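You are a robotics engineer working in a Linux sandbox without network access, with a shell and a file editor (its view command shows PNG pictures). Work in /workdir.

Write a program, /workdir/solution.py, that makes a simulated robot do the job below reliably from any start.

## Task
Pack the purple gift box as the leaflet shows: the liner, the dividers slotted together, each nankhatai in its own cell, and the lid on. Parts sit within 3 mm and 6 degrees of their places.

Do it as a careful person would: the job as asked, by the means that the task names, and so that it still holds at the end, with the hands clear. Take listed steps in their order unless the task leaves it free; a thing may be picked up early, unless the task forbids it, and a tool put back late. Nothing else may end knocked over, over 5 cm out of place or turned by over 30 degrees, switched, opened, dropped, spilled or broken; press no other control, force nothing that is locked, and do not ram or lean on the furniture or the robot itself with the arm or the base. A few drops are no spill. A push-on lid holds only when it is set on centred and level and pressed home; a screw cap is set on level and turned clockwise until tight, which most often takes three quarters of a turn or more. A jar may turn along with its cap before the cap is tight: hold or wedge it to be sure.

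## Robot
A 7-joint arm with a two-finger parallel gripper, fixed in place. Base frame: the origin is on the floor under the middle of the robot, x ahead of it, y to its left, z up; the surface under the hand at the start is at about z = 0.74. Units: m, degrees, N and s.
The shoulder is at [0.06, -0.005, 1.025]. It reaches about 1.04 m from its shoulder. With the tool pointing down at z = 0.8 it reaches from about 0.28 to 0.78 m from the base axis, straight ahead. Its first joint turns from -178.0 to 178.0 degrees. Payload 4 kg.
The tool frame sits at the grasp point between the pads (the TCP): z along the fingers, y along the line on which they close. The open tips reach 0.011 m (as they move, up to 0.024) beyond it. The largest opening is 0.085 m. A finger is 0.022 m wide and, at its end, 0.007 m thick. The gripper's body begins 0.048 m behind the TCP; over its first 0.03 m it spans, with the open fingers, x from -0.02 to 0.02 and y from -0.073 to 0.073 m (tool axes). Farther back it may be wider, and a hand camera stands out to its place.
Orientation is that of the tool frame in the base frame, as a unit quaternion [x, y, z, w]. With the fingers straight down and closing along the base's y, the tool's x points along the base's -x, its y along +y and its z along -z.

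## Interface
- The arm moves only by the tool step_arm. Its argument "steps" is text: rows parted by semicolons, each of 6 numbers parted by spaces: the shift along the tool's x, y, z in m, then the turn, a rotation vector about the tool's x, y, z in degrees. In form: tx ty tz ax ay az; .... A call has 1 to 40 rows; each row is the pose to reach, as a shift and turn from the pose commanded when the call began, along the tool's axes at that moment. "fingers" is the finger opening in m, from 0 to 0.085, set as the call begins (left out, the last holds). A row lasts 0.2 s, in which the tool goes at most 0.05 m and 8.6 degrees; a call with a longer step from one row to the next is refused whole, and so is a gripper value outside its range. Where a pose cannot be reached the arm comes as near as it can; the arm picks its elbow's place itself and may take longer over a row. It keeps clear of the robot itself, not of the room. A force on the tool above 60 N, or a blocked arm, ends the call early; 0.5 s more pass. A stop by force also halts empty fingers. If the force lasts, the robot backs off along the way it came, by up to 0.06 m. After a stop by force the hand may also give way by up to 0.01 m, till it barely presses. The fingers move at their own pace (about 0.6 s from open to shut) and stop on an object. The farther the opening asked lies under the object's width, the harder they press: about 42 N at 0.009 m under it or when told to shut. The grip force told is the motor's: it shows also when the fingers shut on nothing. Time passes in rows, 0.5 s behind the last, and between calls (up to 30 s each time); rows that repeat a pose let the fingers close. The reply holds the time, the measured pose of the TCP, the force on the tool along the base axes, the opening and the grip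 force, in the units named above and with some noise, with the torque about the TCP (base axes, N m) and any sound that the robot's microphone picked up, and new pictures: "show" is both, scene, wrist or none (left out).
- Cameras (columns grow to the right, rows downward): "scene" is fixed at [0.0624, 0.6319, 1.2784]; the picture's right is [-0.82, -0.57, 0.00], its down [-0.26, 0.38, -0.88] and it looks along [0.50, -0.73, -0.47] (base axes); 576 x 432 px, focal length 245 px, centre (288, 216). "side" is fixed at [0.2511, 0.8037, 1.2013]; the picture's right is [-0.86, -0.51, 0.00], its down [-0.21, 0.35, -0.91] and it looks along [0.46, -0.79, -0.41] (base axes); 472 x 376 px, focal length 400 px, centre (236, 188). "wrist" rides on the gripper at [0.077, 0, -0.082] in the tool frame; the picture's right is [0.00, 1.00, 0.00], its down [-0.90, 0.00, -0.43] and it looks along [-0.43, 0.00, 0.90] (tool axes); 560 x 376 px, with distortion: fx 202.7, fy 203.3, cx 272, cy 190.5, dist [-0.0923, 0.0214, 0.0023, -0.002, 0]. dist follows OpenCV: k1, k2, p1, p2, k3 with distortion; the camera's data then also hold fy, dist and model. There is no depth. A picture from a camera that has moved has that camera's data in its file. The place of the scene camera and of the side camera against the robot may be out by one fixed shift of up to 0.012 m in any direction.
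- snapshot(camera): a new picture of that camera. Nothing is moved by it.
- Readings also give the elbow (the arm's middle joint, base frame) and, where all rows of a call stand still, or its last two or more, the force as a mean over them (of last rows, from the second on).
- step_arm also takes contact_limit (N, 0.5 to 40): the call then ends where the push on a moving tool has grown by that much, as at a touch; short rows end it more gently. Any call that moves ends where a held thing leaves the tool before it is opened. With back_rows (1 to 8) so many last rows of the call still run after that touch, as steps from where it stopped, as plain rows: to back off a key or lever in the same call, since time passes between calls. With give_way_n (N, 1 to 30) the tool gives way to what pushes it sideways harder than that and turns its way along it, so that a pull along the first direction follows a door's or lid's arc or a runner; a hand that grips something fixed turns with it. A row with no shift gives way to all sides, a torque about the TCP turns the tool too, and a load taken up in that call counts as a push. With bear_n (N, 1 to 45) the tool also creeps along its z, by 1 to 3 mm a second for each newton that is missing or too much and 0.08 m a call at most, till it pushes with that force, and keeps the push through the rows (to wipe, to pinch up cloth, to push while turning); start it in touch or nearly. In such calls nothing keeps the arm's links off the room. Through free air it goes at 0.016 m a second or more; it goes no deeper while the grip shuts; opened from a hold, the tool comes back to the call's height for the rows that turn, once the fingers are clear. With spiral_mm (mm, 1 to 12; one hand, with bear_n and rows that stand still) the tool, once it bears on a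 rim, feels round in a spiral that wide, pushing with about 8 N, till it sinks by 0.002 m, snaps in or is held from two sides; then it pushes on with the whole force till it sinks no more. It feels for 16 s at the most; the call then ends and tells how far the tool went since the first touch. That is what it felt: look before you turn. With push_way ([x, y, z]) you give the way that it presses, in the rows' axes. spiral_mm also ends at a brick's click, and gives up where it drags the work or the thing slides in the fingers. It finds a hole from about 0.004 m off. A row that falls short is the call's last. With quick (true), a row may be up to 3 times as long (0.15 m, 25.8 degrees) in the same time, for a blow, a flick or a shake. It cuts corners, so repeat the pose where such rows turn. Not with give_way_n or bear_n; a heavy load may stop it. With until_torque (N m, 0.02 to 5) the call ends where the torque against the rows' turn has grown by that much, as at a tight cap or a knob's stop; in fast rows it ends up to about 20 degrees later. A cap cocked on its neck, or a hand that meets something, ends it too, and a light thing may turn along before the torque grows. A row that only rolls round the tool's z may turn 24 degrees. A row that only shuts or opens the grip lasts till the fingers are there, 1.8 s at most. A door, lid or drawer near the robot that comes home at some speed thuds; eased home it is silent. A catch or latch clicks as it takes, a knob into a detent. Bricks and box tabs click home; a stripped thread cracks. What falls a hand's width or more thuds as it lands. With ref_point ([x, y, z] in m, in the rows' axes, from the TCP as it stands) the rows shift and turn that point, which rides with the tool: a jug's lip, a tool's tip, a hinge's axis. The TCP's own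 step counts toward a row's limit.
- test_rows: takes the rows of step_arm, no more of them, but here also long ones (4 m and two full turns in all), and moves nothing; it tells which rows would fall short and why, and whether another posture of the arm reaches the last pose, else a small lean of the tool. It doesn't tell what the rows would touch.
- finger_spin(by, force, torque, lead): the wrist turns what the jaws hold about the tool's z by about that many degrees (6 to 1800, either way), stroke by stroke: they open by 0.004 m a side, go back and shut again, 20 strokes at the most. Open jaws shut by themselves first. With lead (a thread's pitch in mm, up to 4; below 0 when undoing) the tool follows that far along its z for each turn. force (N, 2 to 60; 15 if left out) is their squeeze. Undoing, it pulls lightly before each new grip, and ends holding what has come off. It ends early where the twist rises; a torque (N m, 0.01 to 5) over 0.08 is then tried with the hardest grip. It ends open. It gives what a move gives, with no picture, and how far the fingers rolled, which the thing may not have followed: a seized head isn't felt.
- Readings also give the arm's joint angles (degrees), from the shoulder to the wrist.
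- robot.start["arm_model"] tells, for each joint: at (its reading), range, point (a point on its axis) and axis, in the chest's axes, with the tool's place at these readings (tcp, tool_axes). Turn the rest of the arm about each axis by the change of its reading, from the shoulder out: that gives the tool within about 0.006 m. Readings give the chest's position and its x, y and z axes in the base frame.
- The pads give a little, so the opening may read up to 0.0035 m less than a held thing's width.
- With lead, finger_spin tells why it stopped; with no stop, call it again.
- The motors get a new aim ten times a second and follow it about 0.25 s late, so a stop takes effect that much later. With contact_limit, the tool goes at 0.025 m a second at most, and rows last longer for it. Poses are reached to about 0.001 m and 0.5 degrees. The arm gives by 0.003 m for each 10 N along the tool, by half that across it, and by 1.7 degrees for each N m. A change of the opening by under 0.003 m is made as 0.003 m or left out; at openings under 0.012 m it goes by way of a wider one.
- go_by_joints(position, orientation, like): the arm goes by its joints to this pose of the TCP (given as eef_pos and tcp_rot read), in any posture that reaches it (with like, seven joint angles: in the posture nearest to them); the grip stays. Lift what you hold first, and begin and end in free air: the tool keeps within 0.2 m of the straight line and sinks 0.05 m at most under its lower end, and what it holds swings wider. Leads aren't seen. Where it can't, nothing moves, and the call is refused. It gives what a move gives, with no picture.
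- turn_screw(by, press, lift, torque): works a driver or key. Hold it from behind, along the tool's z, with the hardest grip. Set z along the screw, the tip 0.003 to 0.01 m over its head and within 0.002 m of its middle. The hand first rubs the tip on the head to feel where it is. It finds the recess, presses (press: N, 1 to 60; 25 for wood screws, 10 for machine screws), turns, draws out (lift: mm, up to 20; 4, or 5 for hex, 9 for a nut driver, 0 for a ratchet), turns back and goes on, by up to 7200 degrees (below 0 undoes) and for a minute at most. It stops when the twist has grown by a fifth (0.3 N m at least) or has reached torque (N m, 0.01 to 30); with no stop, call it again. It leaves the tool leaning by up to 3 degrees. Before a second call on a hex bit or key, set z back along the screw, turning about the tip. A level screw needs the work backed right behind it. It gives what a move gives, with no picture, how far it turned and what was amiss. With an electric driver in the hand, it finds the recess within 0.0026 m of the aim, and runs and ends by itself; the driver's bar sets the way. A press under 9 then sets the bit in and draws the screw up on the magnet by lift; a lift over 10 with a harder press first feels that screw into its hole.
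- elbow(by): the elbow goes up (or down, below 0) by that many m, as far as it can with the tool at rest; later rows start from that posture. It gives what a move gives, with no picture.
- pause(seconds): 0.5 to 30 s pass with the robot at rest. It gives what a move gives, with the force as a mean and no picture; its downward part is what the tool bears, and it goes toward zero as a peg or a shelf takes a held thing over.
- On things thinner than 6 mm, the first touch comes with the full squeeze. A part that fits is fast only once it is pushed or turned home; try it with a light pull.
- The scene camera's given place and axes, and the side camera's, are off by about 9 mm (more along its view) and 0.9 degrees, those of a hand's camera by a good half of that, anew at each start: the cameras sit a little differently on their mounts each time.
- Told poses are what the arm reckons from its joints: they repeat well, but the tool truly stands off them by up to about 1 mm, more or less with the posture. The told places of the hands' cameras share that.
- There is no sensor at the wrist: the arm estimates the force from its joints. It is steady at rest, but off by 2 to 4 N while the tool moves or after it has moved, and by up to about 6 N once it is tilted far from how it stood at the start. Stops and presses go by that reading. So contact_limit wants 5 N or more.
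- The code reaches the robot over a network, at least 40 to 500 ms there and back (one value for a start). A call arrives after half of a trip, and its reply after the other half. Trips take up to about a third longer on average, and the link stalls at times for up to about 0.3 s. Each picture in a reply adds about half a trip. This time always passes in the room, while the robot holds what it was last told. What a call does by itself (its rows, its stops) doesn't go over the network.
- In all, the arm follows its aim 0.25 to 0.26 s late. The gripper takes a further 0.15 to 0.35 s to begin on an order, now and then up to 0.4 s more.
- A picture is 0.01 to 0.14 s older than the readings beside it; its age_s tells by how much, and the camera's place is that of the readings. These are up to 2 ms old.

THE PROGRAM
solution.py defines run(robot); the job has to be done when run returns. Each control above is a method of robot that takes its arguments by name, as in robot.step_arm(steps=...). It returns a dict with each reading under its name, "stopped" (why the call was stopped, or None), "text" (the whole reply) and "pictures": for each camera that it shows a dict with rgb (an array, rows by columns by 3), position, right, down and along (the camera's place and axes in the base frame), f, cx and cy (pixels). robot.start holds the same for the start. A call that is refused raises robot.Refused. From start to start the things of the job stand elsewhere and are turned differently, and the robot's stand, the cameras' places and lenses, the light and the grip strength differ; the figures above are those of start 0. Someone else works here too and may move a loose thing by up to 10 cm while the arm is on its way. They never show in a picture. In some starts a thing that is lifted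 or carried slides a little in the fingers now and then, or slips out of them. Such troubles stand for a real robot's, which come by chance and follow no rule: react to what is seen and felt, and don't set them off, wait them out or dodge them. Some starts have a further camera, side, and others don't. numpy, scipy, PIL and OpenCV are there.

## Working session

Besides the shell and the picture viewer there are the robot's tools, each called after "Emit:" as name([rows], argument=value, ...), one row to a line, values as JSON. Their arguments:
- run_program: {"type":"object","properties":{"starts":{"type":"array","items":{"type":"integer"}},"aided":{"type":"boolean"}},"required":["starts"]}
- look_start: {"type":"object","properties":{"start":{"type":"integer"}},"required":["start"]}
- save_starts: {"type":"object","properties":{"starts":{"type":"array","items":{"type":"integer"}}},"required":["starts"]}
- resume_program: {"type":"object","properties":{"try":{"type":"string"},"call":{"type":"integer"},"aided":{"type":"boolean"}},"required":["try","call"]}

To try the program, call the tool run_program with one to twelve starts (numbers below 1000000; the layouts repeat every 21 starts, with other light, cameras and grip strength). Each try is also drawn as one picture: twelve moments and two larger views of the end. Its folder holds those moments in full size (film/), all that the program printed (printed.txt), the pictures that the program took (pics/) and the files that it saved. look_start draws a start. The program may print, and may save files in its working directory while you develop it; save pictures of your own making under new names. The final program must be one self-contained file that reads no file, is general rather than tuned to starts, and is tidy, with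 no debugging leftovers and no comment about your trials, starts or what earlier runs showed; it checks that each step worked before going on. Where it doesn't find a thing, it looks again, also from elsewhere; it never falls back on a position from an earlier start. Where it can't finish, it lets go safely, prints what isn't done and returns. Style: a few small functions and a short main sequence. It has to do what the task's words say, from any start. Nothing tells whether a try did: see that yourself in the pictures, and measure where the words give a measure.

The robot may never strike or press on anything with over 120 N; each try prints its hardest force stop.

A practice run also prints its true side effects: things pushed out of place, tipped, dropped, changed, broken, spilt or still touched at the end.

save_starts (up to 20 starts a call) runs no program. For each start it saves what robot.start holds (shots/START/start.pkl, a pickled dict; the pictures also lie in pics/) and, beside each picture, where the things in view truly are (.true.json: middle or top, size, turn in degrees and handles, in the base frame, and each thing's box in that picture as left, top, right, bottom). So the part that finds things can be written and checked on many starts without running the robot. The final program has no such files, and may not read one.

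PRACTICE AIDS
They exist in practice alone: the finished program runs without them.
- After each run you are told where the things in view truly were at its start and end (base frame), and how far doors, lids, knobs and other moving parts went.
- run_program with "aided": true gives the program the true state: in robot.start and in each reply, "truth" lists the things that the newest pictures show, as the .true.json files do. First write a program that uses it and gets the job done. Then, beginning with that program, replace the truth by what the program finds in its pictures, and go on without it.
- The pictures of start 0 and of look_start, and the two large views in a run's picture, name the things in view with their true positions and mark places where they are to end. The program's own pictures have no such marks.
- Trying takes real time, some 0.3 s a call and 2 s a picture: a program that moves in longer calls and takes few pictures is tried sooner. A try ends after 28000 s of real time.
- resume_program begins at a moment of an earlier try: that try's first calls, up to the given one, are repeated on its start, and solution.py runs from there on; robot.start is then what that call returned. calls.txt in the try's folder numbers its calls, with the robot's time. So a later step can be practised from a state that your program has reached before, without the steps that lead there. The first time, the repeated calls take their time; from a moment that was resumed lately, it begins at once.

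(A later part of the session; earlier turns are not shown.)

```bash
cd /workdir && cat src/f_strays.py
```

```text
# ---------------------------------------------------------------- finding a divider that has fallen
def whiteness(bench, view):
    """How much whiter than the table the picture is, with the tops of the known dividers wiped out."""
    a, b, light, _ = view.tones(0.5)
    image = np.maximum(light - 3 * np.hypot(a - 0.02, b + 0.07) + 0.5, 0)
    known = np.zeros(image.shape, np.uint8)
    for T, size in bench.dividers():
        top = at(T, np.outer(np.linspace(-0.52, 0.52, 20), (size[0], 0, 0)) + size[2] * UP)
        cv2.polylines(known, [np.int32(view.project(top[view.framed(top, -40)]).round())], False, 1, 5)
    return np.where(known, cv2.morphologyEx(image, cv2.MORPH_OPEN, np.ones((9, 9))), image)


def readings(bench, views, images, points):
    """What each view's image shows at these points; not a number where the liner hides them."""
    for view, image in zip(views, images):
        hidden = shadowed(view.camera[:3, 3], points, bench.where['liner'], BLOCKS['liner'], 0)
        yield np.where(hidden, np.nan, view.sample(image, points))


def strip_scores(bench, views, images, poses, length, width):
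    """How well a white strip, lying in the x-y plane of each of these poses, stands out in the views."""
    x = np.r_[-0.002 - length / 2, np.linspace(0.002 - length / 2, length / 2 - 0.002, 14), length / 2 + 0.002]
    y = np.array([-1, -1, 0, 1, 1]) * (width / 2 + np.array([0.0015, -0.001, 0, -0.001, 0.0015]))
    grid = np.array([(u, v, 0, 1) for u in x for v in y]).T
    total, count = 0, 2
    for w in readings(bench, views, images, (poses @ grid).transpose(0, 2, 1)[..., :3]):
        w = w.reshape(-1, len(x), len(y))
        sides = w[:, 1:-1, 1:4].min(2) - w[:, 1:-1, [0, 4]].max(2)
        ends = w[:, [1, -2], 2] - w[:, [0, -1], 2]
        contrast = np.tanh(np.c_[sides, ends, ends] / 0.45)
        total, count = total + np.nansum(contrast, 1), count + np.isfinite(contrast).sum(1)
    return total / np.maximum(count, 36)


def white_lines(bench, views, images, centre, length, rng):
    """Poses whose x axes run through pairs of points that are white and narrow in all the views."""
    points = np.r_[centre[:2], bench.table] + rng.uniform((-0.17, -0.17, 0), (0.17, 0.17, 0.045), (600, 800, 3))
    narrow = [cv2.morphologyEx(np.nan_to_num(image), cv2.MORPH_TOPHAT, np.ones((35, 35))) + 0 * image for image in images]
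    narrow = np.array(list(readings(bench, views, narrow, points)))
    points = points[(np.sum(narrow > 0.25, 0) >= 2) & ~np.any(narrow < 0.1, 0) & (bench.off_leaflet(points) > 0.003)]
    a, b = rng.choice(np.r_[points, [centre, centre + (0.1, 0, 0)]], (2, 20000))
    a, b = (p[(norm(a - b) > 0.06) & (norm(a - b) < length)] for p in (a, b))
    way = (b - a) / norm(b - a)[:, None]
    return level((a + b) / 2, np.degrees(np.arctan2(way[:, 1], way[:, 0]))) @ pose(turn=np.outer(way[:, 2], (0, -57.3, 0)))


def find_strip(bench, views, centre, size):
    """The score, pose and width of the white strip that shows best: a divider's face, or its top if it stands."""
    rng, results = np.random.default_rng(0), []
    images = [np.where(view.hand_mask(), np.nan, whiteness(bench, view)).astype(np.float32) for view in views]
    lines = white_lines(bench, views, images, centre, size[0], rng)
    for width, lowest, roll, spin in ((size[1], size[2] - 0.0015, 0, 0), (size[2], 0, 0, 15), (size[2], 0, 90, 15)):
        poses = lines @ pose(turn=(roll, 0, 0))
        for spread in np.geomspace(1.5, 0.08, 30):
            scores = (strip_scores(bench, views, images, poses, size[0], width)
                      - (poses[:, 2, 3] < bench.table + lowest) - 0.15 * np.minimum(abs(poses[:, 2, 1]), 0.25))
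            best = poses[np.argsort(-scores)[:40]]
            change = rng.normal(size=(15, 40, 6)) * spread * (12, 1.5, 3, spin, 1.5, 1) * (rng.random((15, 40, 6)) < 0.5)
            poses = np.concatenate([best, *(best @ nudge(change))])
        strip = max(best[0] @ pose(turn=[(0, 0, 0), (180, 0, 0)]), key=lambda T: T[2, 2])
        if tilt_of(strip) > 60:  # on its edge
            up = np.sign(strip[2, 1])
            strip, width = strip @ pose((0, up * width / 2, 0), (-90 * up, 0, 0)), size[1]
        results.append((scores.max(), strip, width))
    print('   strips', [('%.2f' % s, T[:3, 3], '%.0f %.0f' % (yaw_of(T), tilt_of(T))) for s, T, w in results[:1] + [max(results[1:], key=lambda r: r[0])]])  #D
    return max(results, key=lambda result: result[0])


def notch_depth(views, strip, size, y):
    """How dark a divider's notches show along this line of the strip."""
    notches = np.array((-1, 0, 1) if size == LONG else (-0.5, 0.5)) * PITCH
    points = at(strip, [[(x + dx, y, 0) for dx in np.arange(-0.006, 0.0061, 0.0005)] for x in notches])
    rows = np.concatenate([view.sample(np.log(view.raw[..., 2] + 6), points)[view.sees(points).all(1)] for view in views])
    depth = np.median(np.minimum(rows[:, :4].mean(1), rows[:, -4:].mean(1)) - rows[:, 6:-6].min(1))
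    print('   notch', y, '%.2f' % depth)  #D
    return depth


class Stray:
    """A divider that is out of its place. Its pose is that of the strip that shows: its upper edge if it stands,
    else its face, with y toward its top."""

    def __init__(self, views, strip, width, size):
        self.pose, self.width, self.size, self.lies = strip, width, size, width > size[1]
        if self.lies:
            left = notch_depth(views, strip, size, 0.006) > notch_depth(views, strip, size, -0.006)
            self.pose = strip @ level((0, 0, 0), 0 if left == (size == LONG) else 180)
        self.upright = not self.lies and (notch_depth(views, strip, size, 0) > 0.2) == (size == LONG)
        self.p, self.heading = strip[:3, 3], yaw_of(strip)


def find_stray(bench, size):
    centres = [T[:3, 3] for T in (bench.arm.left_at, bench.clearing, bench.where['rack'], bench.where['box'])]
    for _ in range(7):
        if not centres:
            break
        centre = np.r_[centres.pop(0)[:2], TABLE]
        views = [bench.look_at(at(level(centre, bench.arm.bearing(centre) + way), (0.07, 0, 0)), 0.11)
                 for way in (0, 90, 180, 270)]
        score, strip, width = find_strip(bench, views, centre, size)
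        if score > 0.33 and norm(strip[:2, 3] - centre[:2]) > 0.07:
            centres.insert(0, strip[:3, 3])
        elif score > 0.45:
            return Stray(views, strip, width, size)
    raise Trouble('it is not to be seen')


# ---------------------------------------------------------------- standing a fallen divider up
EDGES_HOLD = 0.0155  # the opening that holds a lying divider gently by its long edges


def corner_pinch(p, heading, lean):
    """The leaning tool with the lowest corners of its finger tips on either side of p."""
    return pinch(p, heading, lean, 0.01) @ pose((0.011, 0, 0))


def has_room(bench, relief, T, opening):
    points = at(T, hand_points(opening))
    return relief.rise(points, 1) < 0 and bench.off_leaflet(points).min() > 0.008 and bench.arm.reaches(T, raised(T, 0.04))


def stray_grip(bench, relief, stray, misses):
    """A pinch between a stray's notches for which there is room, at its middle unless that has been missed.
    Gives the tool's pose on the stray, the opening, and whether it is at the middle."""
    places = [0] + [side * x for x in np.arange(PITCH / 4, stray.size[0] / 2 - 0.007, PITCH / 2) for side in (1, -1)]
    plays = ((0.008, 0), (0.005, 0), (0.005, 0.003), (0.005, -0.003), (0.0025, 0))
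    depths = (0,) if stray.lies else (0.009, 0.006)
    for x, (play, y), depth, lean, way in product(places[misses:], plays, depths, (42, 35, 28), (1, -1)):
        grip, opening = corner_pinch((x - 0.004 * way, y, -depth), 90 - 90 * way, lean), stray.width + 2 * play
        if all(has_room(bench, relief, stray.pose @ grip, gap) for gap in (opening, stray.width)):
            print('   stray grip', x, play, y, depth, lean, way)  #D
            return grip, opening, x == 0
    return None


def over_clearing(bench, grip):
    """The tool pose that puts a divider, gripped like this, on the clearing."""
    poses = [bench.clearing @ level((0, 0, 0), turn) @ grip for turn in (0, 180)]
    return bench.in_front(min(poses, key=lambda T: 1e4 * norm((bench.in_front(T) - T)[:3, 3]) + abs(bench.arm.split(T)[3])))


def topple_in_hand(bench, grip):
    """Turns the hand on its side and opens it a little, so that a divider held by its edges falls flat on a pad."""
    arm, T = bench.arm, pose(turn=(108, 0, 0)) @ grip
    T = level((0.68, 0, 0.96), -np.degrees(np.arctan2(T[1, 2], T[0, 2]))) @ T
    bearing = arm.bearing(bench.clearing[:3, 3])
    T = min((level((*arm.shoulder[:2], 0), bearing + turn) @ T for turn in (0, -20, 20, -40, 40, -60, 60)),
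            key=lambda T: norm((bench.in_front(T) - T)[:3, 3]))
    upright = hand(arm.polar(0.5, arm.bearing(T[:3, 3]), 0.96), arm.bearing(T[:3, 3]) + arm.split(T)[3])
    bench.go(upright)
    if arm.gap > LONG[2] - 0.001:
        arm.lift_elbow()
        arm.move(T, rest=3)
        arm.grip(0.024)
        arm.grip(0.0)
        print('   toppled', arm.gap, arm.reply['joint angles'])  #D
        if not arm.holding:
            arm.unload()
        arm.move(upright)


def fetch(bench, stray, grip, opening, at_middle):
    """Takes a stray to the clearing; one that lay and is held by its middle is stood up. Tells whether it caught it."""
    arm, size = bench.arm, stray.size
    view = bench.look(raised(stray.pose @ grip, 0.03), fingers=opening)
    spine = Edge(np.outer(np.linspace(-0.45, 0.45, 50), (size[0], 0, 0)), (1, 0, 0), (0, 1, 0), WHITE, stray.width)
    T = raised(fit(view, stray.pose, [spine], np.array([1e-3, 3, 1e-3, 1e-3, 1e-3, 1]))[0] @ grip, -0.004 * stray.lies)
    arm.move(raised(T, 0.016))
    arm.lower(T, 10)
    arm.grip(EDGES_HOLD * stray.lies)
    print('   edge gap', arm.gap, arm.reply['finger_force'], arm.reply['wrist_force'], (inv(stray.pose) @ T @ inv(grip))[:3, 3] * 1e3)  #D
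    if caught := abs(arm.gap - stray.width) < (0.0012 if stray.lies else 0.0005):
        arm.load = at(inv(grip), corners(size) - (size[2] + size[1] - stray.width) * UP)
        bench.refuge = over_clearing(bench, raised(grip, size[2] + size[1] - stray.width))
        arm.rise(0.03, pace=0.01)
        if stray.lies and at_middle:
            topple_in_hand(bench, grip)
        bench.put_down()
    bench.let_go()
    return caught


def drag(bench, relief, p, heading, shift, push, depth=0.0025):
    """Feels for a surface near p with the shut fingers, and draws them along, aiming `push` below it.
    Tells whether there was room for that."""
    arm = bench.arm
    for lean, turn in product((0, 12, 24, 36), (0, 180)):
        T = corner_pinch(p, heading + turn, lean)
        if has_room(bench, relief, raised(T, 0.002), 0.0) and arm.reaches(pose(shift) @ T):
            bench.go(raised(T, 0.02), fingers=0.0)
            arm.attempt(raised(T, -depth), contact_limit=10)
            print('   drag', p * 1e3, shift * 1e3, lean, arm.reply['wrist_force'], (arm.tool - T)[2, 3] * 1e3)  #D
            T[2, 3] = arm.tool[2, 3] - push
            arm.attempt(T, pose(shift) @ T, contact_limit=15)
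            arm.rise(0.03, pace=0.015)
            return True
    return False


def make_way(bench, relief, stray):
    """Draws the box or the rack a little away from a stray beside it, or else the stray away from what is next to it.
    Gives the rack's shift."""
    across = level(stray.p, stray.heading)[:3, 1]
    for name, size, floor in (('box', BOX, FLOOR), ('rack', RACK, RACK[2])):
        T = bench.where[name]
        gap = np.max(abs(at(inv(T), stray.p))[:2] - np.array(size[:2]) / 2)
        shift = (0.026 - gap) * across * np.sign(across @ (T[:3, 3] - stray.p))
        spots = sorted(product(np.arange(-0.04, 0.041, 0.004), repeat=2), key=norm)
        if 0 < gap < 0.02 and any(drag(bench, relief, at(T, (*spot, floor)), yaw_of(T), shift, 0.0015) for spot in spots):
            return shift * (name == 'rack')
    way = min((across, -across), key=lambda w: sum(relief.rise(stray.p[None] + d * w, 5) for d in (0.008, 0.016, 0.024)))
    if any(drag(bench, relief, stray.p + d * way, stray.heading, 0.012 * way, 0.0005, 0.003 + 0.009 * abs(stray.pose[2, 1]))
           for d in (0.006, 0.008)):
        return np.zeros(3)
    raise Trouble('the fingers cannot get at it')


def stand_up(bench, size):
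    """Finds a divider that has fallen and sees to it that it stands free on the table. Gives its pose."""
    misses = 0
    for _ in range(10):
        stray = find_stray(bench, size)
        relief, foot = Relief(bench, stray.p), level((*stray.p[:2], bench.table), stray.heading)
        free = (not stray.lies and abs(stray.p[2] - bench.table - size[2]) < 0.003
                and abs(stray.pose[2, 0]) < 0.02 and relief.rise(foot[None, :3, 3], 30) < 0.003)
        bench.arm.left_at = stray.pose
        if free and stray.upright:
            return foot
        if not free and (grip := stray_grip(bench, relief, stray, misses)):
            misses, shift = 0 if fetch(bench, stray, *grip) else misses + 1, np.zeros(3)
        else:
            shift = make_way(bench, relief, stray)
        bench.locate('liner')
        seen = look_at_rack(bench)
        bench.racked = [min(seen, key=lambda new: norm((new[0] - T)[:3, 3] - shift), default=(T, size))
                        for T, size in bench.racked]
    raise Trouble('it will not stand')
```

```bash
cd /workdir && cat src/g_*.py src/h_*.py dev/tail.py
```

```text
# ---------------------------------------------------------------- finding the nankhatai
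FLAVOURS = ('pistachio', 'rose', 'cocoa')
FLOWER = dict(pistachio=(-1, 0, 0), rose=(0, -1, 0), cocoa=(0, 0, 1))  # how the flower on top stands out
GRAIN = 0.00025  # the pixel size of a straightened picture of it


class Cake:
    def __init__(self, flavour, p):
        self.flavour, self.p = flavour, p


def ring(step, inner, outer):
    """An averaging kernel."""
    ticks = np.arange(-round(outer / step), round(outer / step) + 1) * step
    r = np.hypot(*np.meshgrid(ticks, ticks))
    kernel = ((r >= inner) & (r < outer)).astype(np.float32)
    return kernel / kernel.sum()


def spot_cakes(plan):
    """Round patches of the three colours, as cakes on the table or on the tray."""
    def mean(mask, inner, outer):
        return cv2.filter2D(plan.masks[mask], -1, ring(plan.step, inner, outer))

    scores = np.array([mean(f, 0, 0.018) - mean(f, 0.025, 0.031) for f in FLAVOURS])
    best, table, cakes = scores.max(0), mean('table', 0.03, 0.042), []
    while best.max() > 0.45:
        i = np.unravel_index(best.argmax(), best.shape)
        cakes.append(Cake(FLAVOURS[scores[:, i[0], i[1]].argmax()], np.r_[plan.points[i][:2], TABLE + FLOOR * (table[i] < 0.35)]))
        cakes[-1].score = best[i], table[i]  #D
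        best[norm(plan.points - plan.points[i]) < 0.035] = 0
    return cakes


def fine_detail(image):
    return cv2.GaussianBlur(image, (0, 0), 2) - cv2.GaussianBlur(image, (0, 0), 10)


@cache
def flower_models():
    """A dot with five round it, at all its turns."""
    grid = np.dstack(np.meshgrid(*[np.arange(-60, 61) * GRAIN] * 2))
    models = []
    for turn in range(0, 72, 9):
        dots = [(0, 0)] + [at(level((0, 0, 0), turn + 72 * i), (0.0042, 0, 0))[:2] for i in range(5)]
        model = np.min([norm(grid - dot) for dot in dots], 0) < 0.00145
        models.append(fine_detail(cv2.GaussianBlur(model.astype(np.float32), (0, 0), 1.2))[30:-30, 30:-30])
    return models


def flower(view, flavour, top, reach=0.008):
    """Where the flower on a cake shows, level with top and within reach of it; None if it does not."""
    ticks = np.arange(-round(reach / GRAIN) - 30, round(reach / GRAIN) + 31) * GRAIN
    points = top + np.dstack([*np.meshgrid(ticks, ticks), np.zeros((len(ticks),) * 2)])
    image = fine_detail(view.sample(np.log(np.maximum(view.rgb, 0) + 6) @ np.float32(FLOWER[flavour]), points))
    score = np.max([cv2.matchTemplate(image, model, cv2.TM_CCOEFF_NORMED) for model in flower_models()], 0)
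    i = np.unravel_index(score.argmax(), score.shape)
    found = points[i[0] + 30, i[1] + 30]
    flower.score = score[i]  #D
    return found if score[i] > 0.6 and view.framed(found[None])[0] else None


def list_cakes(bench, views, centre, half):
    """Brings the list of loose cakes up to date with what these views show."""
    plan = bench.plan(views, centre, half, TABLE + 0.022, 0.003)
    seen = cv2.erode(plan.seen, np.ones((17, 17)), borderValue=0)

    def in_sight(cake):
        j, i = np.round((cake.p[:2] - plan.points[0, 0, :2]) / plan.step).astype(int)
        return 0 <= min(i, j) and max(i, j) < len(seen) and seen[i, j]

    def loose(cake):
        return np.any(abs(at(inv(bench.where['box']), cake.p))[:2] > np.array(BOX[:2]) / 2)

    bench.cakes = [c for c in bench.cakes if not in_sight(c)] + [c for c in spot_cakes(plan) if in_sight(c) and loose(c)]


def triangulate(sightings, guess):
    """The point nearest to the rays (view, point), held loosely to the guessed height."""
    A, b = [0.1 * UP[None]], [0.1 * guess[2:]]
    for view, point in sightings:
        way = point - view.camera[:3, 3]
        across = np.eye(3) - np.outer(way, way) / (way @ way)
        A, b = A + [across], b + [across @ point]
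    return np.linalg.lstsq(np.concatenate(A), np.concatenate(b), rcond=None)[0]


# ---------------------------------------------------------------- packing the nankhatai
CAKE_OPEN, CAKE_HOLD, CAKE_LOOSE = 0.056, 0.0402, 0.047
CAKE_HOVER = 0.036


def cake_grip(p, heading, lean):
    return hand(p + 0.016 * UP, heading, lean) @ pose((0.0057 * np.sin(np.radians(lean)), 0, 0.004 - tip_of(CAKE[0])))


def clutter(view, cake):
    """A function that tells how high the cloth or the tray's rim may stand under given points."""
    a, b, _ = chroma(cv2.GaussianBlur(view.rgb, (0, 0), 1))
    colours = view.colours()
    other = ~(colours['table'] | colours['pistachio'] | colours['rose'] | colours['purple'])
    heights = (other * np.where(b - a < -0.15, 0.05, 0.017)).astype(np.float32)

    def under(points):
        low = points * (1, 1, 0) + (TABLE + 0.015) * UP
        known = view.sees(low) & (norm(low[:, :2] - cake.p[:2]) > 0.027)
        return TABLE + view.sample(heights, low[None])[0] * known
    return under


def set_downs(bench, relief, p, lean, spare):
    """Tool poses that let a cake go over p, as low as the fingers allow, with their costs."""
    arm, points = bench.arm, hand_points(CAKE_LOOSE)
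    for heading in yaw_of(bench.where['liner']) + np.arange(0, 360, 15):
        T = cake_grip(p, heading, lean)
        if (arm.reaches(T, raised(T, CAKE_HOVER), reach=REACH + 0.008 - spare)
                and bench.off_leaflet(at(T, points)).min() > 0.006 + spare):
            drop = max(0.0, relief.rise(at(T, points), 2) + 0.001)
            yield 1000 * drop + 0.03 * abs(arm.split(T)[3]), heading, drop


def pick_ups(bench, relief, cake, lean, under):
    """Headings for taking a cake, with costs that grow as the room round the hand shrinks."""
    arm, points = bench.arm, hand_points(CAKE_OPEN)
    for turn in range(-120, 121, 8):
        T = cake_grip(cake.p, arm.bearing(cake.p) + turn, lean)
        if arm.reaches(T, raised(T, 0.04)):
            world = at(T, points)
            low, room = world[world[:, 2] < TABLE + 0.055], bench.off_leaflet(world).min()
            tight = [relief.rise(low, margin) > -0.002 for margin in (2, 5, 9)]
            if room > 0.004 and not tight[0]:
                near = np.concatenate([low, cake.p + (low - cake.p) * (1.2, 1.2, 1)])
                soft = np.mean(np.maximum(under(near) - near[:, 2], 0))
                yield 10 * sum(tight) + 1500 * max(0.0, 0.02 - room) + 3000 * soft + 0.03 * abs(turn), arm.bearing(cake.p) + turn


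def plan_cake(bench, cake, place, view):
    """The lean, and the headings for taking the cake and for setting it down; None if there is no way."""
    here, there, under = Relief(bench, cake.p, cake), Relief(bench, place, cake), clutter(view, cake)
    best = (np.inf,)
    for lean in range(0, 73, 4):
        if 0.4 * lean < best[0]:
            up = min(pick_ups(bench, here, cake, lean, under), default=None)
            down = up and min(set_downs(bench, there, place, lean, 0.007), default=None)
            if down:
                best = min(best, (0.4 * lean + up[0] + down[0], lean, up[1], down[1]))
    print('   plan', np.array(best))  #D
    return best[1:] or None


def find_cake(bench, flavour, near):
    """Looks closely at the loose cake of this flavour that is nearest to a point. Gives it with the view."""
    overviews, view, looked_at = bench.overviews(), None, np.full(3, np.inf)
    for _ in range(10):
        cake = min((c for c in bench.cakes if c.flavour == flavour), key=lambda c: norm(c.p - near), default=None)
        if cake is None:
            if not (views := next(overviews, None)):
                break
            list_cakes(bench, views, (0.6, 0.15), 0.7)
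        elif norm(cake.p - looked_at) > 0.04:
            looked_at, view = cake.p, bench.look_at(cake.p, 0.11)
            list_cakes(bench, [view], cake.p, 0.2)
            if not any(c.flavour == flavour and norm(c.p - cake.p) < 0.015 for c in bench.cakes): print('   NOTE gone from', cake.p)  #D
        elif (top := flower(view, flavour, cake.p + CAKE[2] * UP)) is not None:
            print('   cake', looked_at, cake.p, getattr(cake, 'score', 0), flower.score, top)  #D
            cake.p = top - CAKE[2] * UP
            return cake, view
        else:
            print('   NOTE no flower', cake.p, flower.score)  #D
            bench.cakes.remove(cake)
    raise Trouble(f'no {flavour} nankhatai is to be seen')


def take_cake(bench, cake, first, heading, lean):
    """Picks a cake up. Gives where its top is in the tool frame."""
    arm, top = bench.arm, cake.p + CAKE[2] * UP
    second = bench.look(raised(cake_grip(cake.p, heading, lean), 0.04), fingers=CAKE_OPEN)
    again = flower(second, cake.flavour, top)
    print('   again', flower.score, again is not None and (again - top) * 1e3)  #D
    if again is None:
        raise Trouble('it is no longer where it was')
    top = triangulate([(first, top), (second, again)], top) if norm(again - top) < 0.003 else again
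    grasp = cake_grip(top - CAKE[2] * UP, heading, lean)
    arm.move(raised(grasp, 0.02))
    if not arm.lower(grasp, 6):
        raise Trouble('the fingers met something')
    arm.grip(CAKE_HOLD)
    print('   gap', arm.gap, arm.reply['finger_force'], top * 1e3)  #D
    held = at(inv(arm.tool), top) * (1, 0, 1)
    arm.load, bench.refuge = at(inv(arm.tool), top + corners(CAKE) - CAKE[2] * UP), arm.aim
    arm.rise(0.03, pace=0.015)
    return held


def set_cake(bench, cake, place, held, lean):
    """Lets the cake in the hand go over a place."""
    arm = bench.arm
    options = [(cost + 0.1 * abs(wrap(heading - yaw_of(arm.aim))), heading, drop)
               for cost, heading, drop in set_downs(bench, Relief(bench, place, cake), place, lean, 0)]
    if not options:
        raise Trouble('its place is out of reach')
    _, heading, drop = min(options)
    T = cake_grip(place, heading, lean)
    T[:2, 3] += (place - at(T, held))[:2]
    bench.go(raised(T, drop + 0.016))
    arm.settle(raised(T, drop + 0.012), held[None], 0.0006)
    down = raised(arm.aim, -0.012)
    arm.lower(down, 6)
    print('   set', (at(arm.tool, held) - place) * 1e3, drop * 1e3)  #D
    if arm.tool[2, 3] > down[2, 3] + 0.003:
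        raise Trouble('it met something on the way down')
    arm.release(CAKE_LOOSE)
    bench.cakes.remove(cake)
    arm.rise(0.03, pace=0.02)


def make_room(bench, cake):
    """Moves the loose cake nearest to this one out of the way."""
    other = min((c for c in bench.cakes if c is not cake), key=lambda c: norm(c.p - cake.p), default=None)
    if other is None or norm(other.p - cake.p) > 0.2:
        raise Trouble('the hand cannot get at it')
    p = bench.clearing[:3, 3]
    place = bench.bare_spot(bench.plan([bench.look_at(p, 0.26)], p, 0.25, TABLE), (0.1, 0.1), p)[:3, 3]
    other, view = find_cake(bench, other.flavour, other.p)
    if not (plan := plan_cake(bench, other, place, view)):
        raise Trouble('the hand cannot get at it')
    lean, heading, _ = plan
    set_cake(bench, other, place, take_cake(bench, other, view, heading, lean), lean)
    bench.cakes.append(Cake(other.flavour, place))


class Filling:
    """A cell and the flavour that belongs in it."""

    def __init__(self, flavour, row, column):
        self.name = f'{flavour} nankhatai in row {row + 1}, column {column + 1}'
        self.flavour, self.cell = flavour, np.array(((column - 1.5) * PITCH, (1 - row) * PITCH, 0))

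    def place(self, bench):
        return at(bench.where['liner'], self.cell)

    def do(self, bench):
        cake, view = find_cake(bench, self.flavour, bench.arm.shoulder)
        while not (plan := plan_cake(bench, cake, self.place(bench), view)):
            make_room(bench, cake)
            cake, view = find_cake(bench, cake.flavour, cake.p)
        lean, heading, final = plan
        held = take_cake(bench, cake, view, heading, lean)
        for back in (0, 0.13):
            hover = raised(cake_grip(self.place(bench), final, lean), CAKE_HOVER) @ pose((0, 0, -back))
            view = bench.look(bench.arm.in_reach(hover))
            top = flower(view, self.flavour, at(view.tool, held))
            print('   in hand', flower.score, top is not None and (at(inv(view.tool), top) - held) * 1e3, bench.arm.gap, bench.arm.reply['finger_force'])  #D
            if top is None:
                raise Trouble('it does not sit in the fingers as it should')
            if bench.track('liner', view, [(level(top - CAKE[2] * UP, 0), solid_blocks(CAKE), 0.002)]):
                return set_cake(bench, cake, self.place(bench), held, lean)
        raise Trouble('the box is not to be seen')

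    def done(self, bench):
        view = bench.locate('liner')
        top = flower(view, self.flavour, self.place(bench) + CAKE[2] * UP)
        print('   landed', flower.score, top is not None and (at(inv(bench.where['liner']), top) - self.cell) * 1e3)  #D
        if top is not None:
            bench.filled.append(self.cell)
        return top is not None


LEAFLET_PATTERN = ('pcrp', 'rccr', 'prcp')  # the rows of cells from far to near, each from left to right


# ---------------------------------------------------------------- the job
TRIES = 8


def leaflet_steps():
    dividers = [Divider(LONG, y * PITCH) for y in (-0.5, 0.5)] + [Divider(SHORT, x * PITCH) for x in (0, -1, 1)]
    fillings = [Filling(flavour, row, column) for flavour in FLAVOURS for row, letters in enumerate(LEAFLET_PATTERN)
                for column, letter in enumerate(letters) if letter == flavour[0]]
    return [Liner(), *dividers, *fillings, Lid()]


def persist(bench, step):
    """Does a step, and does it again until it is seen to be done."""
    print('==', step.name)  #D
    for _ in range(TRIES):
        try:
            step.do(bench)
        except Trouble as trouble:
            print(f'TROUBLE {step.name}: {trouble}')
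            bench.arm.look()  #D
            bench.put_down()
            bench.let_go()
        if step.done(bench):
            return
        print('NOT DONE')  #D
    raise Trouble(f'the {step.name} did not work')


def run(robot):
    bench, steps = Bench(Arm(robot)), leaflet_steps()
    try:
        bench.survey()
        while steps:
            persist(bench, steps[0])
            steps.pop(0)
    except (Trouble, robot.Refused) as trouble:
        print(f'Stopped, as {trouble}. Not done:', '; '.join(step.name for step in steps))
    bench.put_down()
    bench.let_go()
    print('END')  #D


# ---- development only
import copy as _copy, pickle as _pickle, os as _os, time as _time
_FITS = []
class _Rec:
    def __init__(s, robot): s._r = robot; s.start = robot.start; s.Refused = robot.Refused; s.log = [('start', {}, s._slim(robot.start))]
    def _slim(s, o):
        d = {k: v for k, v in o.items() if k not in ('pictures',)}
        d['pictures'] = {c: {k: v for k, v in p.items() if k != 'rgb'} for c, p in o.get('pictures', {}).items()}
        if _B: d['state'] = dict(eye=dict(vars(_B[0].arm.eye)), cakes=[dict(vars(c)) for c in _B[0].cakes], load=_B[0].arm.load, left_at=_B[0].arm.left_at, bench=_copy.deepcopy({k: v for k, v in vars(_B[0]).items() if k not in ('arm', 'cakes')}))
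        return d
    def __getattr__(s, name):
        f = getattr(s._r, name)
        def g(**k):
            o = f(**k); s.log.append((name, k, s._slim(o)))
            for p in o.get('pictures', {}).values(): p['call'] = len(s.log) - 1
            return o
        return g
_B = []
_init = Bench.__init__
def _new(self, *a): _init(self, *a); _B.append(self)
Bench.__init__ = _new
_fit = fit
def fit(view, T, edges, slack=FLAT, screens=(), *a, **k):
    out = _fit(view, T, edges, slack, screens, *a, **k)
    _FITS.append((view.picture.get('call'), T, out[0], out[1], [vars(e) for e in edges], slack, screens)); return out
_run = run
_LINES = []
def print(*a):
    _LINES.append('[%d] ' % (len(_R.log) - 1) + ' '.join(str(x) for x in a).replace('np.float64', '').replace('np.float32', '').replace('array', ''))
def run(robot):
    global _R
    np.set_printoptions(precision=3, suppress=True, linewidth=200)
    _R = _Rec(robot)
    try: _run(_R)
    except Exception:
        import traceback; _LINES.append('CRASH ' + ' | '.join(l.strip() for l in traceback.format_exc().splitlines()[-9:] if '^' not in l and '~' not in l))
    finally:
        _pickle.dump(_R.log, open('log.pkl', 'wb')); _pickle.dump(_FITS, open('fits.pkl', 'wb')); open('notes.txt', 'w').write('\n'.join(_LINES) + '\n')
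```

```bash
cd /workdir && cat dev/an.py | head -60; python3 dev/an.py 033; python3 dev/sn.py 033/151 | sed -n 1,70p
```

```text
import sys,glob,re
for d in sorted(glob.glob(f'/workdir/runs/{sys.argv[1]}*')):
    print('#####',d[14:]); cur=''
    for l in open(d+'/notes.txt'):
        l=l.rstrip(); nums=[float(x) for x in re.findall(r'-?\d+\.\d*(?:e-?\d+)?',l)]; show=False
        if '==' in l: cur=l; continue
        if any(k in l for k in('STOP','TROUBLE','CRASH','False','None','NOT DONE','Stopped','inf','NOTE')): show=True
        elif ' held ' in l: show=nums[0]<0.6 or max(map(abs,nums[1:]))>1.3
        elif ' true? ' in l: show=nums[0]<0.7 or max(map(abs,nums[1:]))>1.0
        elif ' track ' in l: show=nums[0]<0.62 or max(map(abs,nums[1:]))>(7 if 'lid' in l else 2.0)
        elif ' take ' in l: show=nums[0]<0.7 or max(map(abs,nums[1:4]))>3.5
        elif 'in hand' in l: show=max(map(abs,nums[1:4]))>1.5 or nums[0]<0.68
        elif 'landed' in l: show=max(map(abs,nums[1:3]))>1.6 or nums[0]<0.68
        elif ' cake [' in l: show=((nums[0]-nums[3])**2+(nums[1]-nums[4])**2)**.5>0.012
        elif 'placed ' in l: show=nums[0]<0.7 or max(map(abs,nums[1:4]))>1.5
        if show:
            if cur: print(cur); cur=''
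            print(re.sub(r' +',' ',re.sub(r'; the commanded pose[^|]*\|','',l))[:190])
##### 033_start147
[29] == long divider
[44] placed 0.50 [ 0.694 -0.488] 0.14 [ -5.579 37.677 226.953]
[44] == long divider
[61] placed 0.50 [-0.441 0.542] 0.05 [ -7.618 -15.623 226.681]
[123] == pistachio nankhatai in row 1, column 4
[125] again 0.33803672 False
[125] TROUBLE pistachio nankhatai in row 1, column 4: it is no longer where it was
[129] landed 0.28324792 False
[129] NOT DONE
[130] NOTE gone from [0.64 0.432 0.74 ]
[143] track liner 1.00 [-0.351 2.067 -0. ] -0.27 0.0
[143] landed 0.87397707 [-2.493 0.186 28. ]
[156] == pistachio nankhatai in row 3, column 4
[157] plan [inf]
[179] track liner 0.00 [0. 0. 0.] 0.00 0.0
[242] == cocoa nankhatai in row 1, column 2
[249] track liner 0.30 [-0.359 -0.181 0. ] -0.18 0.0
[296] == lid
[297] track lid 1.00 [-9.606 -4.3 0. ] 0.03 0.0
[298] take lid 0.60 [-0.664 0.004 0. ] [ 0.77 -0.273 0.74 ] 89.98609884364433
##### 033_start148
[10] == liner
[12] take liner 0.59 [ 0.126 0.788 -0. ] [ 0.575 -0.283 0.74 ] 91.35168960208617
[17] track box 0.60 [-0.274 0.083 0. ] -0.15 0.0
[25] == long divider
[41] placed 0.50 [-0.752 -0.87 ] -0.04 [ 1.585 33.658 230.077]
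[41] == long divider
[48] track liner 0.59 [0.156 0.282 0. ] 0.06 0.0
[60] placed 0.50 [-0.859 0.141] 0.00 [ 1.193 -18.863 230.828]
[91] == short divider
[108] TROUBLE short divider: it is not to be seen
[112] placed 0.10 [-3.9 -0.637] 7.38 [ 7.078 51.323 230.533]
[112] NOT DONE
[117] held 1.00 [ 0.017 -1.347 0. ] [ 0. -0. -0.096]
[139] == pistachio nankhatai in row 1, column 4
[146] track liner 0.56 [ 0.028 -0.108 0. ] -0.10 0.0
[179] == rose nankhatai in row 1, column 3
[186] track liner 0.60 [ 0.28 -0.028 0. ] -0.19 0.0
[233] == cocoa nankhatai in row 1, column 2
[240] track liner 0.60 [-0.278 -0.241 0. ] -0.10 0.0
##### 033_start149
[25] == long divider
[39] placed 0.50 [-1.062 -0.636] -0.10 [ 0.845 36.644 229.963]
[59] == short divider
[61] take short divider 0.50 [0.147 0.166 0. ] [0.479 0.089 0.745] 134.21458567022162
[73] == short divider
[75] take short divider 0.50 [0.082 0.357 0. ] [0.46 0.071 0.745] 134.14115907734822
[130] == pistachio nankhatai in row 3, column 1
[137] track liner 0.50 [-0.438 -0.124 -0. ] -0.05 0.0
[158] == rose nankhatai in row 1, column 3
[165] track liner 0.60 [-0.552 -0.659 0. ] 0.04 0.0
[184] == rose nankhatai in row 2, column 4
[191] track liner 0.60 [-1.255 -0.045 0. ] -0.28 0.0
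[210] == cocoa nankhatai in row 1, column 2
[217] track liner 0.40 [-0.424 -0.659 0. ] -0.22 0.0
[263] == lid
[264] track lid 0.97 [-7.496 -7.765 0. ] -0.11 0.0
[283] true? 1.00 [-0.776 -1.594 0.702] [-0.075 0.067 0.308]
##### 033_start150
[10] == liner
[17] held 1.00 [-0.282 0.16 -6.213] [ 0. -0. 0.175]
[107] == pistachio nankhatai in row 1, column 1
[112] STOP stopped in row 5: the held thing left the tool [-0.7, -0.3, 0.4] [-0.31 0.386 -0.155]
[112] TROUBLE pistachio nankhatai in row 1, column 1: it slipped out of the fingers
[116] landed 0.38678706 False
[116] NOT DONE
[123] track liner 0.60 [ 0.534 -0.527 0. ] -0.02 0.0
[155] == pistachio nankhatai in row 3, column 4
[162] track liner 0.00 [0. 0. 0.] 0.00 0.0
[183] == rose nankhatai in row 2, column 1
[190] track liner 0.58 [ 0.106 -0.106 0. ] -0.01 0.0
[222] == cocoa nankhatai in row 1, column 2
[229] track liner 0.50 [-0.475 -0.378 0. ] -0.08 0.0
[275] == lid
[291] true? 1.00 [ 0.15 -1.058 0.62 ] [ 0.03 -0.11 -0.151]
##### 033_start151
[30] == long divider
[41] STOP stopped in row 10: the force on the tool changed by as much as was asked [-3.1, -1.1, 2.6] [ 0.578 -0.394 11.093]
[42] STOP stopped in row 4: the force on the tool changed by as much as was asked [-1.7, 0.5, 0.2] [ 0.378 -0.194 10.693]
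[42] TROUBLE long divider: it does not go in
[50] placed 0.04 [6.752 0.362] -1.53 [ -1.295 30.318 233.679]
[50] NOT DONE
[132] == pistachio nankhatai in row 1, column 1
[139] track liner 0.60 [ 0.193 -0.272 0. ] -0.10 0.0
[158] == pistachio nankhatai in row 3, column 1
[165] track liner 0.50 [-0.079 -0.396 0. ] 0.10 0.0
[184] == rose nankhatai in row 1, column 3
[191] track liner 0.60 [-0.036 -0.166 0. ] -0.08 0.0
##### 033_start152
[44] == long divider
[50] STOP stopped in row 4: the held thing left the tool [-1.2, 0.8, -0.7] [0.236 0.242 0.243]
[50] TROUBLE long divider: it slipped out of the fingers
[54] placed 0.10 [ 6.607 -1.622] -0.15 [ -2.401 -21.713 235.068]
[54] NOT DONE
[86] TROUBLE long divider: it does not go in
[94] placed 0.11 [-6.628 -1.447] 1.08 [ -2.376 -21.373 234.829]
[94] NOT DONE
[258] == cocoa nankhatai in row 1, column 2
[265] track liner 0.60 [-0.85 -0.315 0. ] -0.12 0.0
[311] == lid
[312] track lid 1.00 [ 0.132 -9.01 0. ] -0.07 0.0
[318] held 1.00 [0.426 0.032 0.316] [-0.15 0.065 -2.993]
[327] true? 1.00 [-0.349 -1.359 0.424] [-0.155 -0.016 -0.271]
##### 033_start153
[26] == long divider
[33] held 0.97 [ 0. 0.03 -2.235] [-0. -0. 0.193]
[42] placed 0.50 [ 0.372 -0.737] 0.07 [ -3.293 29.253 237.007]
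[57] == short divider
[64] held 1.00 [ 0. 0.066 -1.333] [-0. -0. 0.162]
[73] == short divider
[75] take short divider 0.50 [-0.087 -0.424 0. ] [ 0.475 -0.033 0.746] 90.7413763429086
[88] == short divider
[90] take short divider 0.50 [ 0.133 -0.235 0. ] [ 0.449 -0.033 0.746] 90.81930401447444
[143] == pistachio nankhatai in row 3, column 4
[148] STOP stopped in row 5: the held thing left the tool [3.2, -2.0, 1.9] [-0.282 -0.238 0.308]
[148] TROUBLE pistachio nankhatai in row 3, column 4: it slipped out of the fingers
[153] landed 0.3611532 False
[153] NOT DONE
[160] track liner 0.00 [0. 0. 0.] 0.00 0.0
[183] == rose nankhatai in row 2, column 1
[190] track liner 0.60 [0.933 0.934 0. ] -0.05 0.0
[197] == rose nankhatai in row 2, column 4
[204] track liner 0.50 [ 0.301 -0.154 0. ] 0.00 0.0
[276] == lid
[293] true? 1.00 [-0.129 -1.165 0.51 ] [-0.013 -0.009 0.237]
##### 033_start154
[10] == liner
[15] held 0.58 [-0.266 0.363 0. ] [-0. 0. -0.119]
[25] == long divider
[39] placed 0.50 [ 0.837 -0.692] -0.17 [ 1.012 35.018 232.008]
[39] == long divider
[50] STOP stopped in row 11: the force on the tool changed by as much as was asked [2.0, 1.0, 1.5] [ 0.823 -0.419 11.274]
[51] STOP stopped in row 4: the force on the tool changed by as much as was asked [-0.6, 1.2, 2.4] [-0.077 -0.919 7.674]
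[51] TROUBLE long divider: it does not go in
[54] STOP stopped in row 5: the force on the tool changed by as much as was asked [0.2, 1.0, -0.5] [ 0.461 -0.186 7.8 ]
[60] placed 0.11 [ 7.279 -7.818] 3.18 [ 0.321 -18.095 231.821]
[60] NOT DONE
[77] placed 0.50 [ 0.494 -0.113] -0.09 [ -0.246 -17.244 232.025]
[160] == pistachio nankhatai in row 3, column 4
[167] track liner 0.00 [0. 0. 0.] 0.00 0.0
[174] == rose nankhatai in row 1, column 3
[181] track liner 0.60 [-0.308 0.231 0. ] -0.09 0.0
[187] == rose nankhatai in row 2, column 1
[188] NOTE gone from [0.514 0.218 0.744]
[188] cake [0.514 0.218 0.744] [0.494 0.216 0.744] ((0.7608318), (1.9731671e-16)) 0.9281247 [0.491 0.219 0.772]
[226] == cocoa nankhatai in row 1, column 2
[233] track liner 0.60 [-0.286 -0.147 0. ] -0.20 0.0
[278] == lid
[283] held 0.59 [-0.794 -0.019 0. ] [ 0. -0. -0.035]
[295] true? 1.00 [-0.455 -1.086 0.73 ] [ 0.106 -0.011 0.417]
##### 033_start155
[72] == short divider
[79] held 1.00 [ 0. -0.194 -2.1 ] [ 0. 0. -0.204]
[86] == short divider
[88] take short divider 0.50 [-0.113 0.044 0. ] [ 0.447 -0.149 0.745] 93.195464042874
[209] == cocoa nankhatai in row 1, column 2
[216] track liner 0.60 [ 0.109 -0.644 0. ] 0.05 0.0
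[261] == lid
[262] track lid 1.00 [-5.299 8.753 0. ] -0.27 0.0
[273] STOP stopped in row 10: the force on the tool changed by as much as was asked [-0.3, 0.1, 2.1] [ 0.687 -0.026 2.539]
[277] true? 1.00 [ 0.046 -1.037 0.198] [ 0.081 -0.175 -0.156]
##### 033_start156
[179] == rose nankhatai in row 2, column 1
[186] track liner 0.00 [ 0.307 -0.568 0. ] -0.14 0.0
[272] == lid
[279] track liner 0.60 [0.23 0.78 0. ] -0.21 0.0
##### 033_start157
[128] == pistachio nankhatai in row 3, column 1
[135] track liner 0.44 [0.386 0.234 0. ] 0.07 0.0
[167] == rose nankhatai in row 2, column 1
[174] track liner 0.56 [0.426 0.084 0. ] -0.01 0.0
[193] == rose nankhatai in row 3, column 2
[200] track liner 0.60 [-0.35 0.888 0. ] 0.08 0.0
[206] == cocoa nankhatai in row 1, column 2
[213] track liner 0.57 [-0.199 -0.396 0. ] -0.05 0.0
[260] == lid
[262] take lid 0.69 [-0.096 -0.158 0. ] [ 0.719 -0.373 0.74 ] 89.86027742543172
##### 033_start158
[145] == pistachio nankhatai in row 3, column 4
[152] track liner 0.00 [0. 0. 0.] 0.00 0.0
[211] == cocoa nankhatai in row 1, column 2
[218] track liner 0.60 [ 0.142 -0.47 0. ] -0.04 0.0
[264] == lid
[265] track lid 1.00 [-8.611 2.055 0. ] 0.81 0.0
[280] true? 1.00 [-0.288 -1.049 0.415] [ 0.083 -0.051 -0.27 ]
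##### 033_start151
[10]liner 
[30]long stop stop [42] TROUBLE long divider: it does not go in ND [54]STAND(0.74/0.18 z757 t0) 
[70]long 
[85]short 
[101]short 
[115]short 
[132]pista 
[145]pista 
[158]pista 
[171]pista 
[184]rose 
[197]rose 
[210]rose 
[223]rose 
[236]cocoa 
[249]cocoa 
[262]cocoa 
[275]cocoa 
[288]lid
```

```bash
cd /workdir && for s in 151:30,70 154:39,77 152:54,110; do n=${s%%:*}; r=${s##*:}; a=${r%%,*}; b=${r##*,}; echo "#### $n"; awk -v a=$a -v b=$b '{i=$1; gsub(/[\[\]]/,"",i); if (i+0>=a && i+0<=b) print}' runs/033_start$n/notes.txt | cut -c1-200 | tr -s ' '; done
```

```text
#### 151
[30] track liner 1.00 [ 0.164 -0.061 -0. ] -0.19 0.0
[30] true? 1.00 [-0.05 -0.036 -0.154] [ 0.129 -0.103 0.019]
[30] == long divider
[31] find rack 0.89
[31] divider 0.205 52.4 30.3 [ 0.476 -0.092 0.745] 90.5
[31] divider 0.205 49.2 29.5 [ 0.502 -0.092 0.745] 90.5
[31] divider 0.153 42.7 31.3 [ 0.398 -0.092 0.745] 90.5
[31] divider 0.153 42.5 32.4 [ 0.45 -0.092 0.745] 90.5
[31] divider 0.153 42.3 32.2 [ 0.424 -0.092 0.745] 90.5
[31] grip 41.7 [((0.447), ([-91., -0., -18., 0.])), ((0.627), ([-97., -0., -18., 0.]))]
[32] take long divider 1.00 [-0.403 0.504 0. ] [ 0.501 -0.092 0.745] 90.75373732587906
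[35] gap 0.002 35.7
[35] held 1.00 [-0.155 0.909 0. ] [-0. 0. -0.201]
[37] held 1.00 [0. 0.019 0.026] [-0. -0. -0.026]
[37] track liner 1.00 [ 0.179 0.026 -0. ] 0.03 0.0
[39] settle 0 [[-0.07, 0.1], [-0.07, 0.11], [0.23, 0.07], [0.23, 0.08]]
[40] held 1.00 [ 0. 0.015 -0.009] [-0. -0. 0.005]
[41] STOP stopped in row 10: the force on the tool changed by as much as was asked; the commanded pose now lies on the row's line, as far along as the tool got | [-3.1, -1.1, 2.6] [ 0.578 -0.394 1
[42] STOP stopped in row 4: the force on the tool changed by as much as was asked; the commanded pose now lies on the row's line, as far along as the tool got | [-1.7, 0.5, 0.2] [ 0.378 -0.194 10.
[42] down [-1.7, 0.5, 0.2] [[0.02, -0.65, 10.85], [0.01, -0.27, 11.93]]
[42] TROUBLE long divider: it does not go in
[50] track liner 1.00 [-0.25 0.572 -0. ] -0.10 0.0
[50] placed 0.04 [6.752 0.362] -1.53 [ -1.295 30.318 233.679]
[50] NOT DONE
[54] strips [('0.74', ([ 0.46 , -0.36 , 0.757]), '-93 0'), ('0.18', ([ 0.46 , -0.359, 0.757]), '-93 0')]
[54] notch 0 0.73
[54] grip 41.0 [((0.482), ([-61., -0., -18., 0.])), ((0.627), ([-97., 0., -18., 0.]))]
[55] take long divider 1.00 [ 0.6 -0.07 0. ] [ 0.46 -0.36 0.739] -93.01660066242765
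[58] gap 0.002 36.3
[58] held 1.00 [ 0.026 -0.112 0. ] [ 0. -0. 0.31]
[60] held 1.00 [-0. -0.005 -0.063] [0. 0. 0.034]
[60] track liner 1.00 [-0.214 -0.005 -0. ] 0.01 0.0
[65] settle 3 [[-0.25, -0.14], [-0.25, -0.13], [0.13, -0.17], [0.13, -0.17]]
[66] held 1.00 [-0. 0.001 0.058] [-0. 0. -0.013]
[67] down [-0.6, 0.8, -0.1] [[0.15, -0.11, 0.08], [0.15, 0.22, -0.52]]
[70] track liner 1.00 [ 0.043 -0.178 -0. ] 0.03 0.0
[70] placed 1.00 [ 0.385 -0.411] 0.09 [ 0.872 31.732 233.366]
[70] == long divider
#### 154
[39] track liner 1.00 [ 0.344 -0.303 0. ] -0.08 0.0
[39] placed 0.50 [ 0.837 -0.692] -0.17 [ 1.012 35.018 232.008]
[39] == long divider
[40] find rack 0.98
[40] divider 0.205 55.1 31.7 [ 0.482 -0.071 0.745] 92.5
[40] divider 0.153 42.7 31.6 [ 0.456 -0.072 0.745] 92.5
[40] divider 0.153 41.9 31.9 [ 0.431 -0.073 0.745] 92.5
[40] divider 0.153 41.1 30.1 [ 0.405 -0.074 0.745] 92.5
[40] grip 40.4 [((0.423), ([-92., -0., -18., 0.])), ((0.557), ([-97., -0., -18., 0.]))]
[41] take long divider 1.00 [ 0.136 -0.335 0. ] [ 0.482 -0.071 0.745] 92.6576719565275
[44] gap 0.0019 35.8
[44] held 1.00 [-0.189 0.583 0. ] [-0. 0. -0.084]
[46] held 1.00 [ 0. -0.015 0.081] [-0. -0. -0.011]
[46] track liner 1.00 [-0.258 0.438 0. ] -0.08 0.0
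[48] settle 0 [[0.03, 0.35], [0.03, 0.35], [0.39, 0.33], [0.39, 0.33]]
[49] held 1.00 [0. 0.007 0.008] [-0. -0. -0.001]
[50] STOP stopped in row 11: the force on the tool changed by as much as was asked; the commanded pose now lies on the row's line, as far along as the tool got | [2.0, 1.0, 1.5] [ 0.823 -0.419 11.
[51] STOP stopped in row 4: the force on the tool changed by as much as was asked; the commanded pose now lies on the row's line, as far along as the tool got | [-0.6, 1.2, 2.4] [-0.077 -0.919 7.
[51] down [-0.6, 1.2, 2.4] [[-1.15, 0.47, 9.53], [-1.16, -0.31, 7.01]]
[51] TROUBLE long divider: it does not go in
[54] STOP stopped in row 5: the force on the tool changed by as much as was asked; the commanded pose now lies on the row's line, as far along as the tool got | [0.2, 1.0, -0.5] [ 0.461 -0.186 7.
[60] track liner 1.00 [-0.012 -0.091 -0. ] -0.01 0.0
[60] placed 0.11 [ 7.279 -7.818] 3.18 [ 0.321 -18.095 231.821]
[60] NOT DONE
[64] strips [('0.66', ([ 0.473, -0.397, 0.757]), '78 0'), ('0.16', ([ 0.473, -0.396, 0.757]), '78 0')]
[64] notch 0 0.56
[64] grip 40.9 [((0.526), ([-68., -0., -18., 0.])), ((0.557), ([-97., -0., -18., 0.]))]
[65] take long divider 1.00 [0.569 0.259 0. ] [ 0.473 -0.396 0.739] 77.8234999266432
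[68] gap 0.0019 35.7
[68] held 1.00 [0.038 0.828 0. ] [-0. 0. 0.011]
[70] held 1.00 [ 0. -0.012 0.2 ] [-0. -0. -0.015]
[70] track liner 1.00 [-0.118 0.523 0. ] 0.02 0.0
[72] settle 0 [[0.21, -0.39], [0.21, -0.39], [0.17, -0.38], [0.17, -0.38]]
[73] held 1.00 [ 0. -0.011 -0.007] [-0. -0. -0.012]
[74] down [0.0, 1.0, 1.3] [[-0.02, -0.37, -0.04], [-0.02, -0.33, 0.02]]
[77] track liner 1.00 [ 0.458 -0.049 -0. ] -0.04 0.0
[77] placed 0.50 [ 0.494 -0.113] -0.09 [ -0.246 -17.244 232.025]
[77] == short divider
#### 152
[54] track liner 1.00 [-0.031 0.073 -0. ] -0.01 0.0
[54] placed 0.10 [ 6.607 -1.622] -0.15 [ -2.401 -21.713 235.068]
[54] NOT DONE
[58] strips [('0.84', ([ 0.53 , -0.097, 0.764]), '90 0'), ('0.18', ([ 0.53 , -0.097, 0.765]), '90 0')]
[58] notch 0 0.91
[58] stray grip 0 0.008 0 0.009 42 1
[62] edge gap 0.0019 39.0 [0.0, -0.5, 0.9] [-0. 0.139 0. ]
[69] elbow [12.2, 60.3, 60.1, 101.0, -27.7, 21.1, -45.4]
[71] track liner 1.00 [ 0.28 0.045 -0. ] 0.02 0.0
[72] find rack 0.97
[72] divider 0.153 42.1 31.6 [ 0.504 -0.098 0.746] 90.0
[72] divider 0.153 41.6 32.0 [ 0.478 -0.098 0.746] 90.0
[72] divider 0.153 41.4 32.4 [ 0.452 -0.098 0.746] 90.0
[76] strips [('0.77', ([ 0.505, -0.403, 0.757]), '-90 0'), ('0.18', ([ 0.505, -0.404, 0.758]), '90 0')]
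[76] notch 0 0.59
[76] grip 41.0 [((0.538), ([-57., -0., -18., 0.])), ((0.612), ([-85., 0., -18., 0.]))]
[77] take long divider 1.00 [ 0.514 -0.043 0. ] [ 0.505 -0.404 0.74 ] -90.35008218971048
[80] gap 0.0019 39.3
[80] held 1.00 [0.323 0.005 0. ] [-0. -0. -0.061]
[82] held 1.00 [ 0. -0.019 0.153] [ 0. -0. 0.022]
[82] track liner 1.00 [-0.267 -0.14 0. ] -0.03 0.0
[84] settle 0 [[0.15, 0.38], [0.15, 0.38], [-0.07, 0.37], [-0.07, 0.37]]
[85] held 1.00 [0. 0.001 0.013] [-0. 0. -0.02]
[86] down [-1.5, 0.5, 4.5] [[-0.25, 0.44, 1.85], [-0.28, -0.02, 5.3]]
[86] TROUBLE long divider: it does not go in
[94] track liner 1.00 [-1.015 0.454 0. ] -0.12 0.0
[94] placed 0.11 [-6.628 -1.447] 1.08 [ -2.376 -21.373 234.829]
[94] NOT DONE
[98] strips [('0.76', ([ 0.504, -0.405, 0.758]), '90 0'), ('0.18', ([ 0.504, -0.405, 0.758]), '90 0')]
[98] notch 0 0.64
[98] grip 41.0 [((0.538), ([-57., -0., -18., 0.])), ((0.611), ([-85., 0., -18., 0.]))]
[99] take long divider 1.00 [-0.65 0.416 0. ] [ 0.504 -0.405 0.74 ] 89.66472074532417
[102] gap 0.0019 38.4
[102] held 1.00 [ 0.26 0.011 -0. ] [-0. -0. 0.104]
[104] held 1.00 [-0. 0.059 0.235] [-0. 0. 0.124]
[104] track liner 1.00 [-0.09 -0.083 -0. ] 0.00 0.0
[106] settle 0 [[-0.01, -0.37], [-0.01, -0.37], [-0.1, -0.38], [-0.1, -0.38]]
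[107] held 1.00 [-0. 0.001 0.006] [-0. 0. -0.002]
[108] down [-0.9, -0.4, -0.2] [[-0.11, -0.19, 0.85], [-0.11, -0.68, 0.27]]
```

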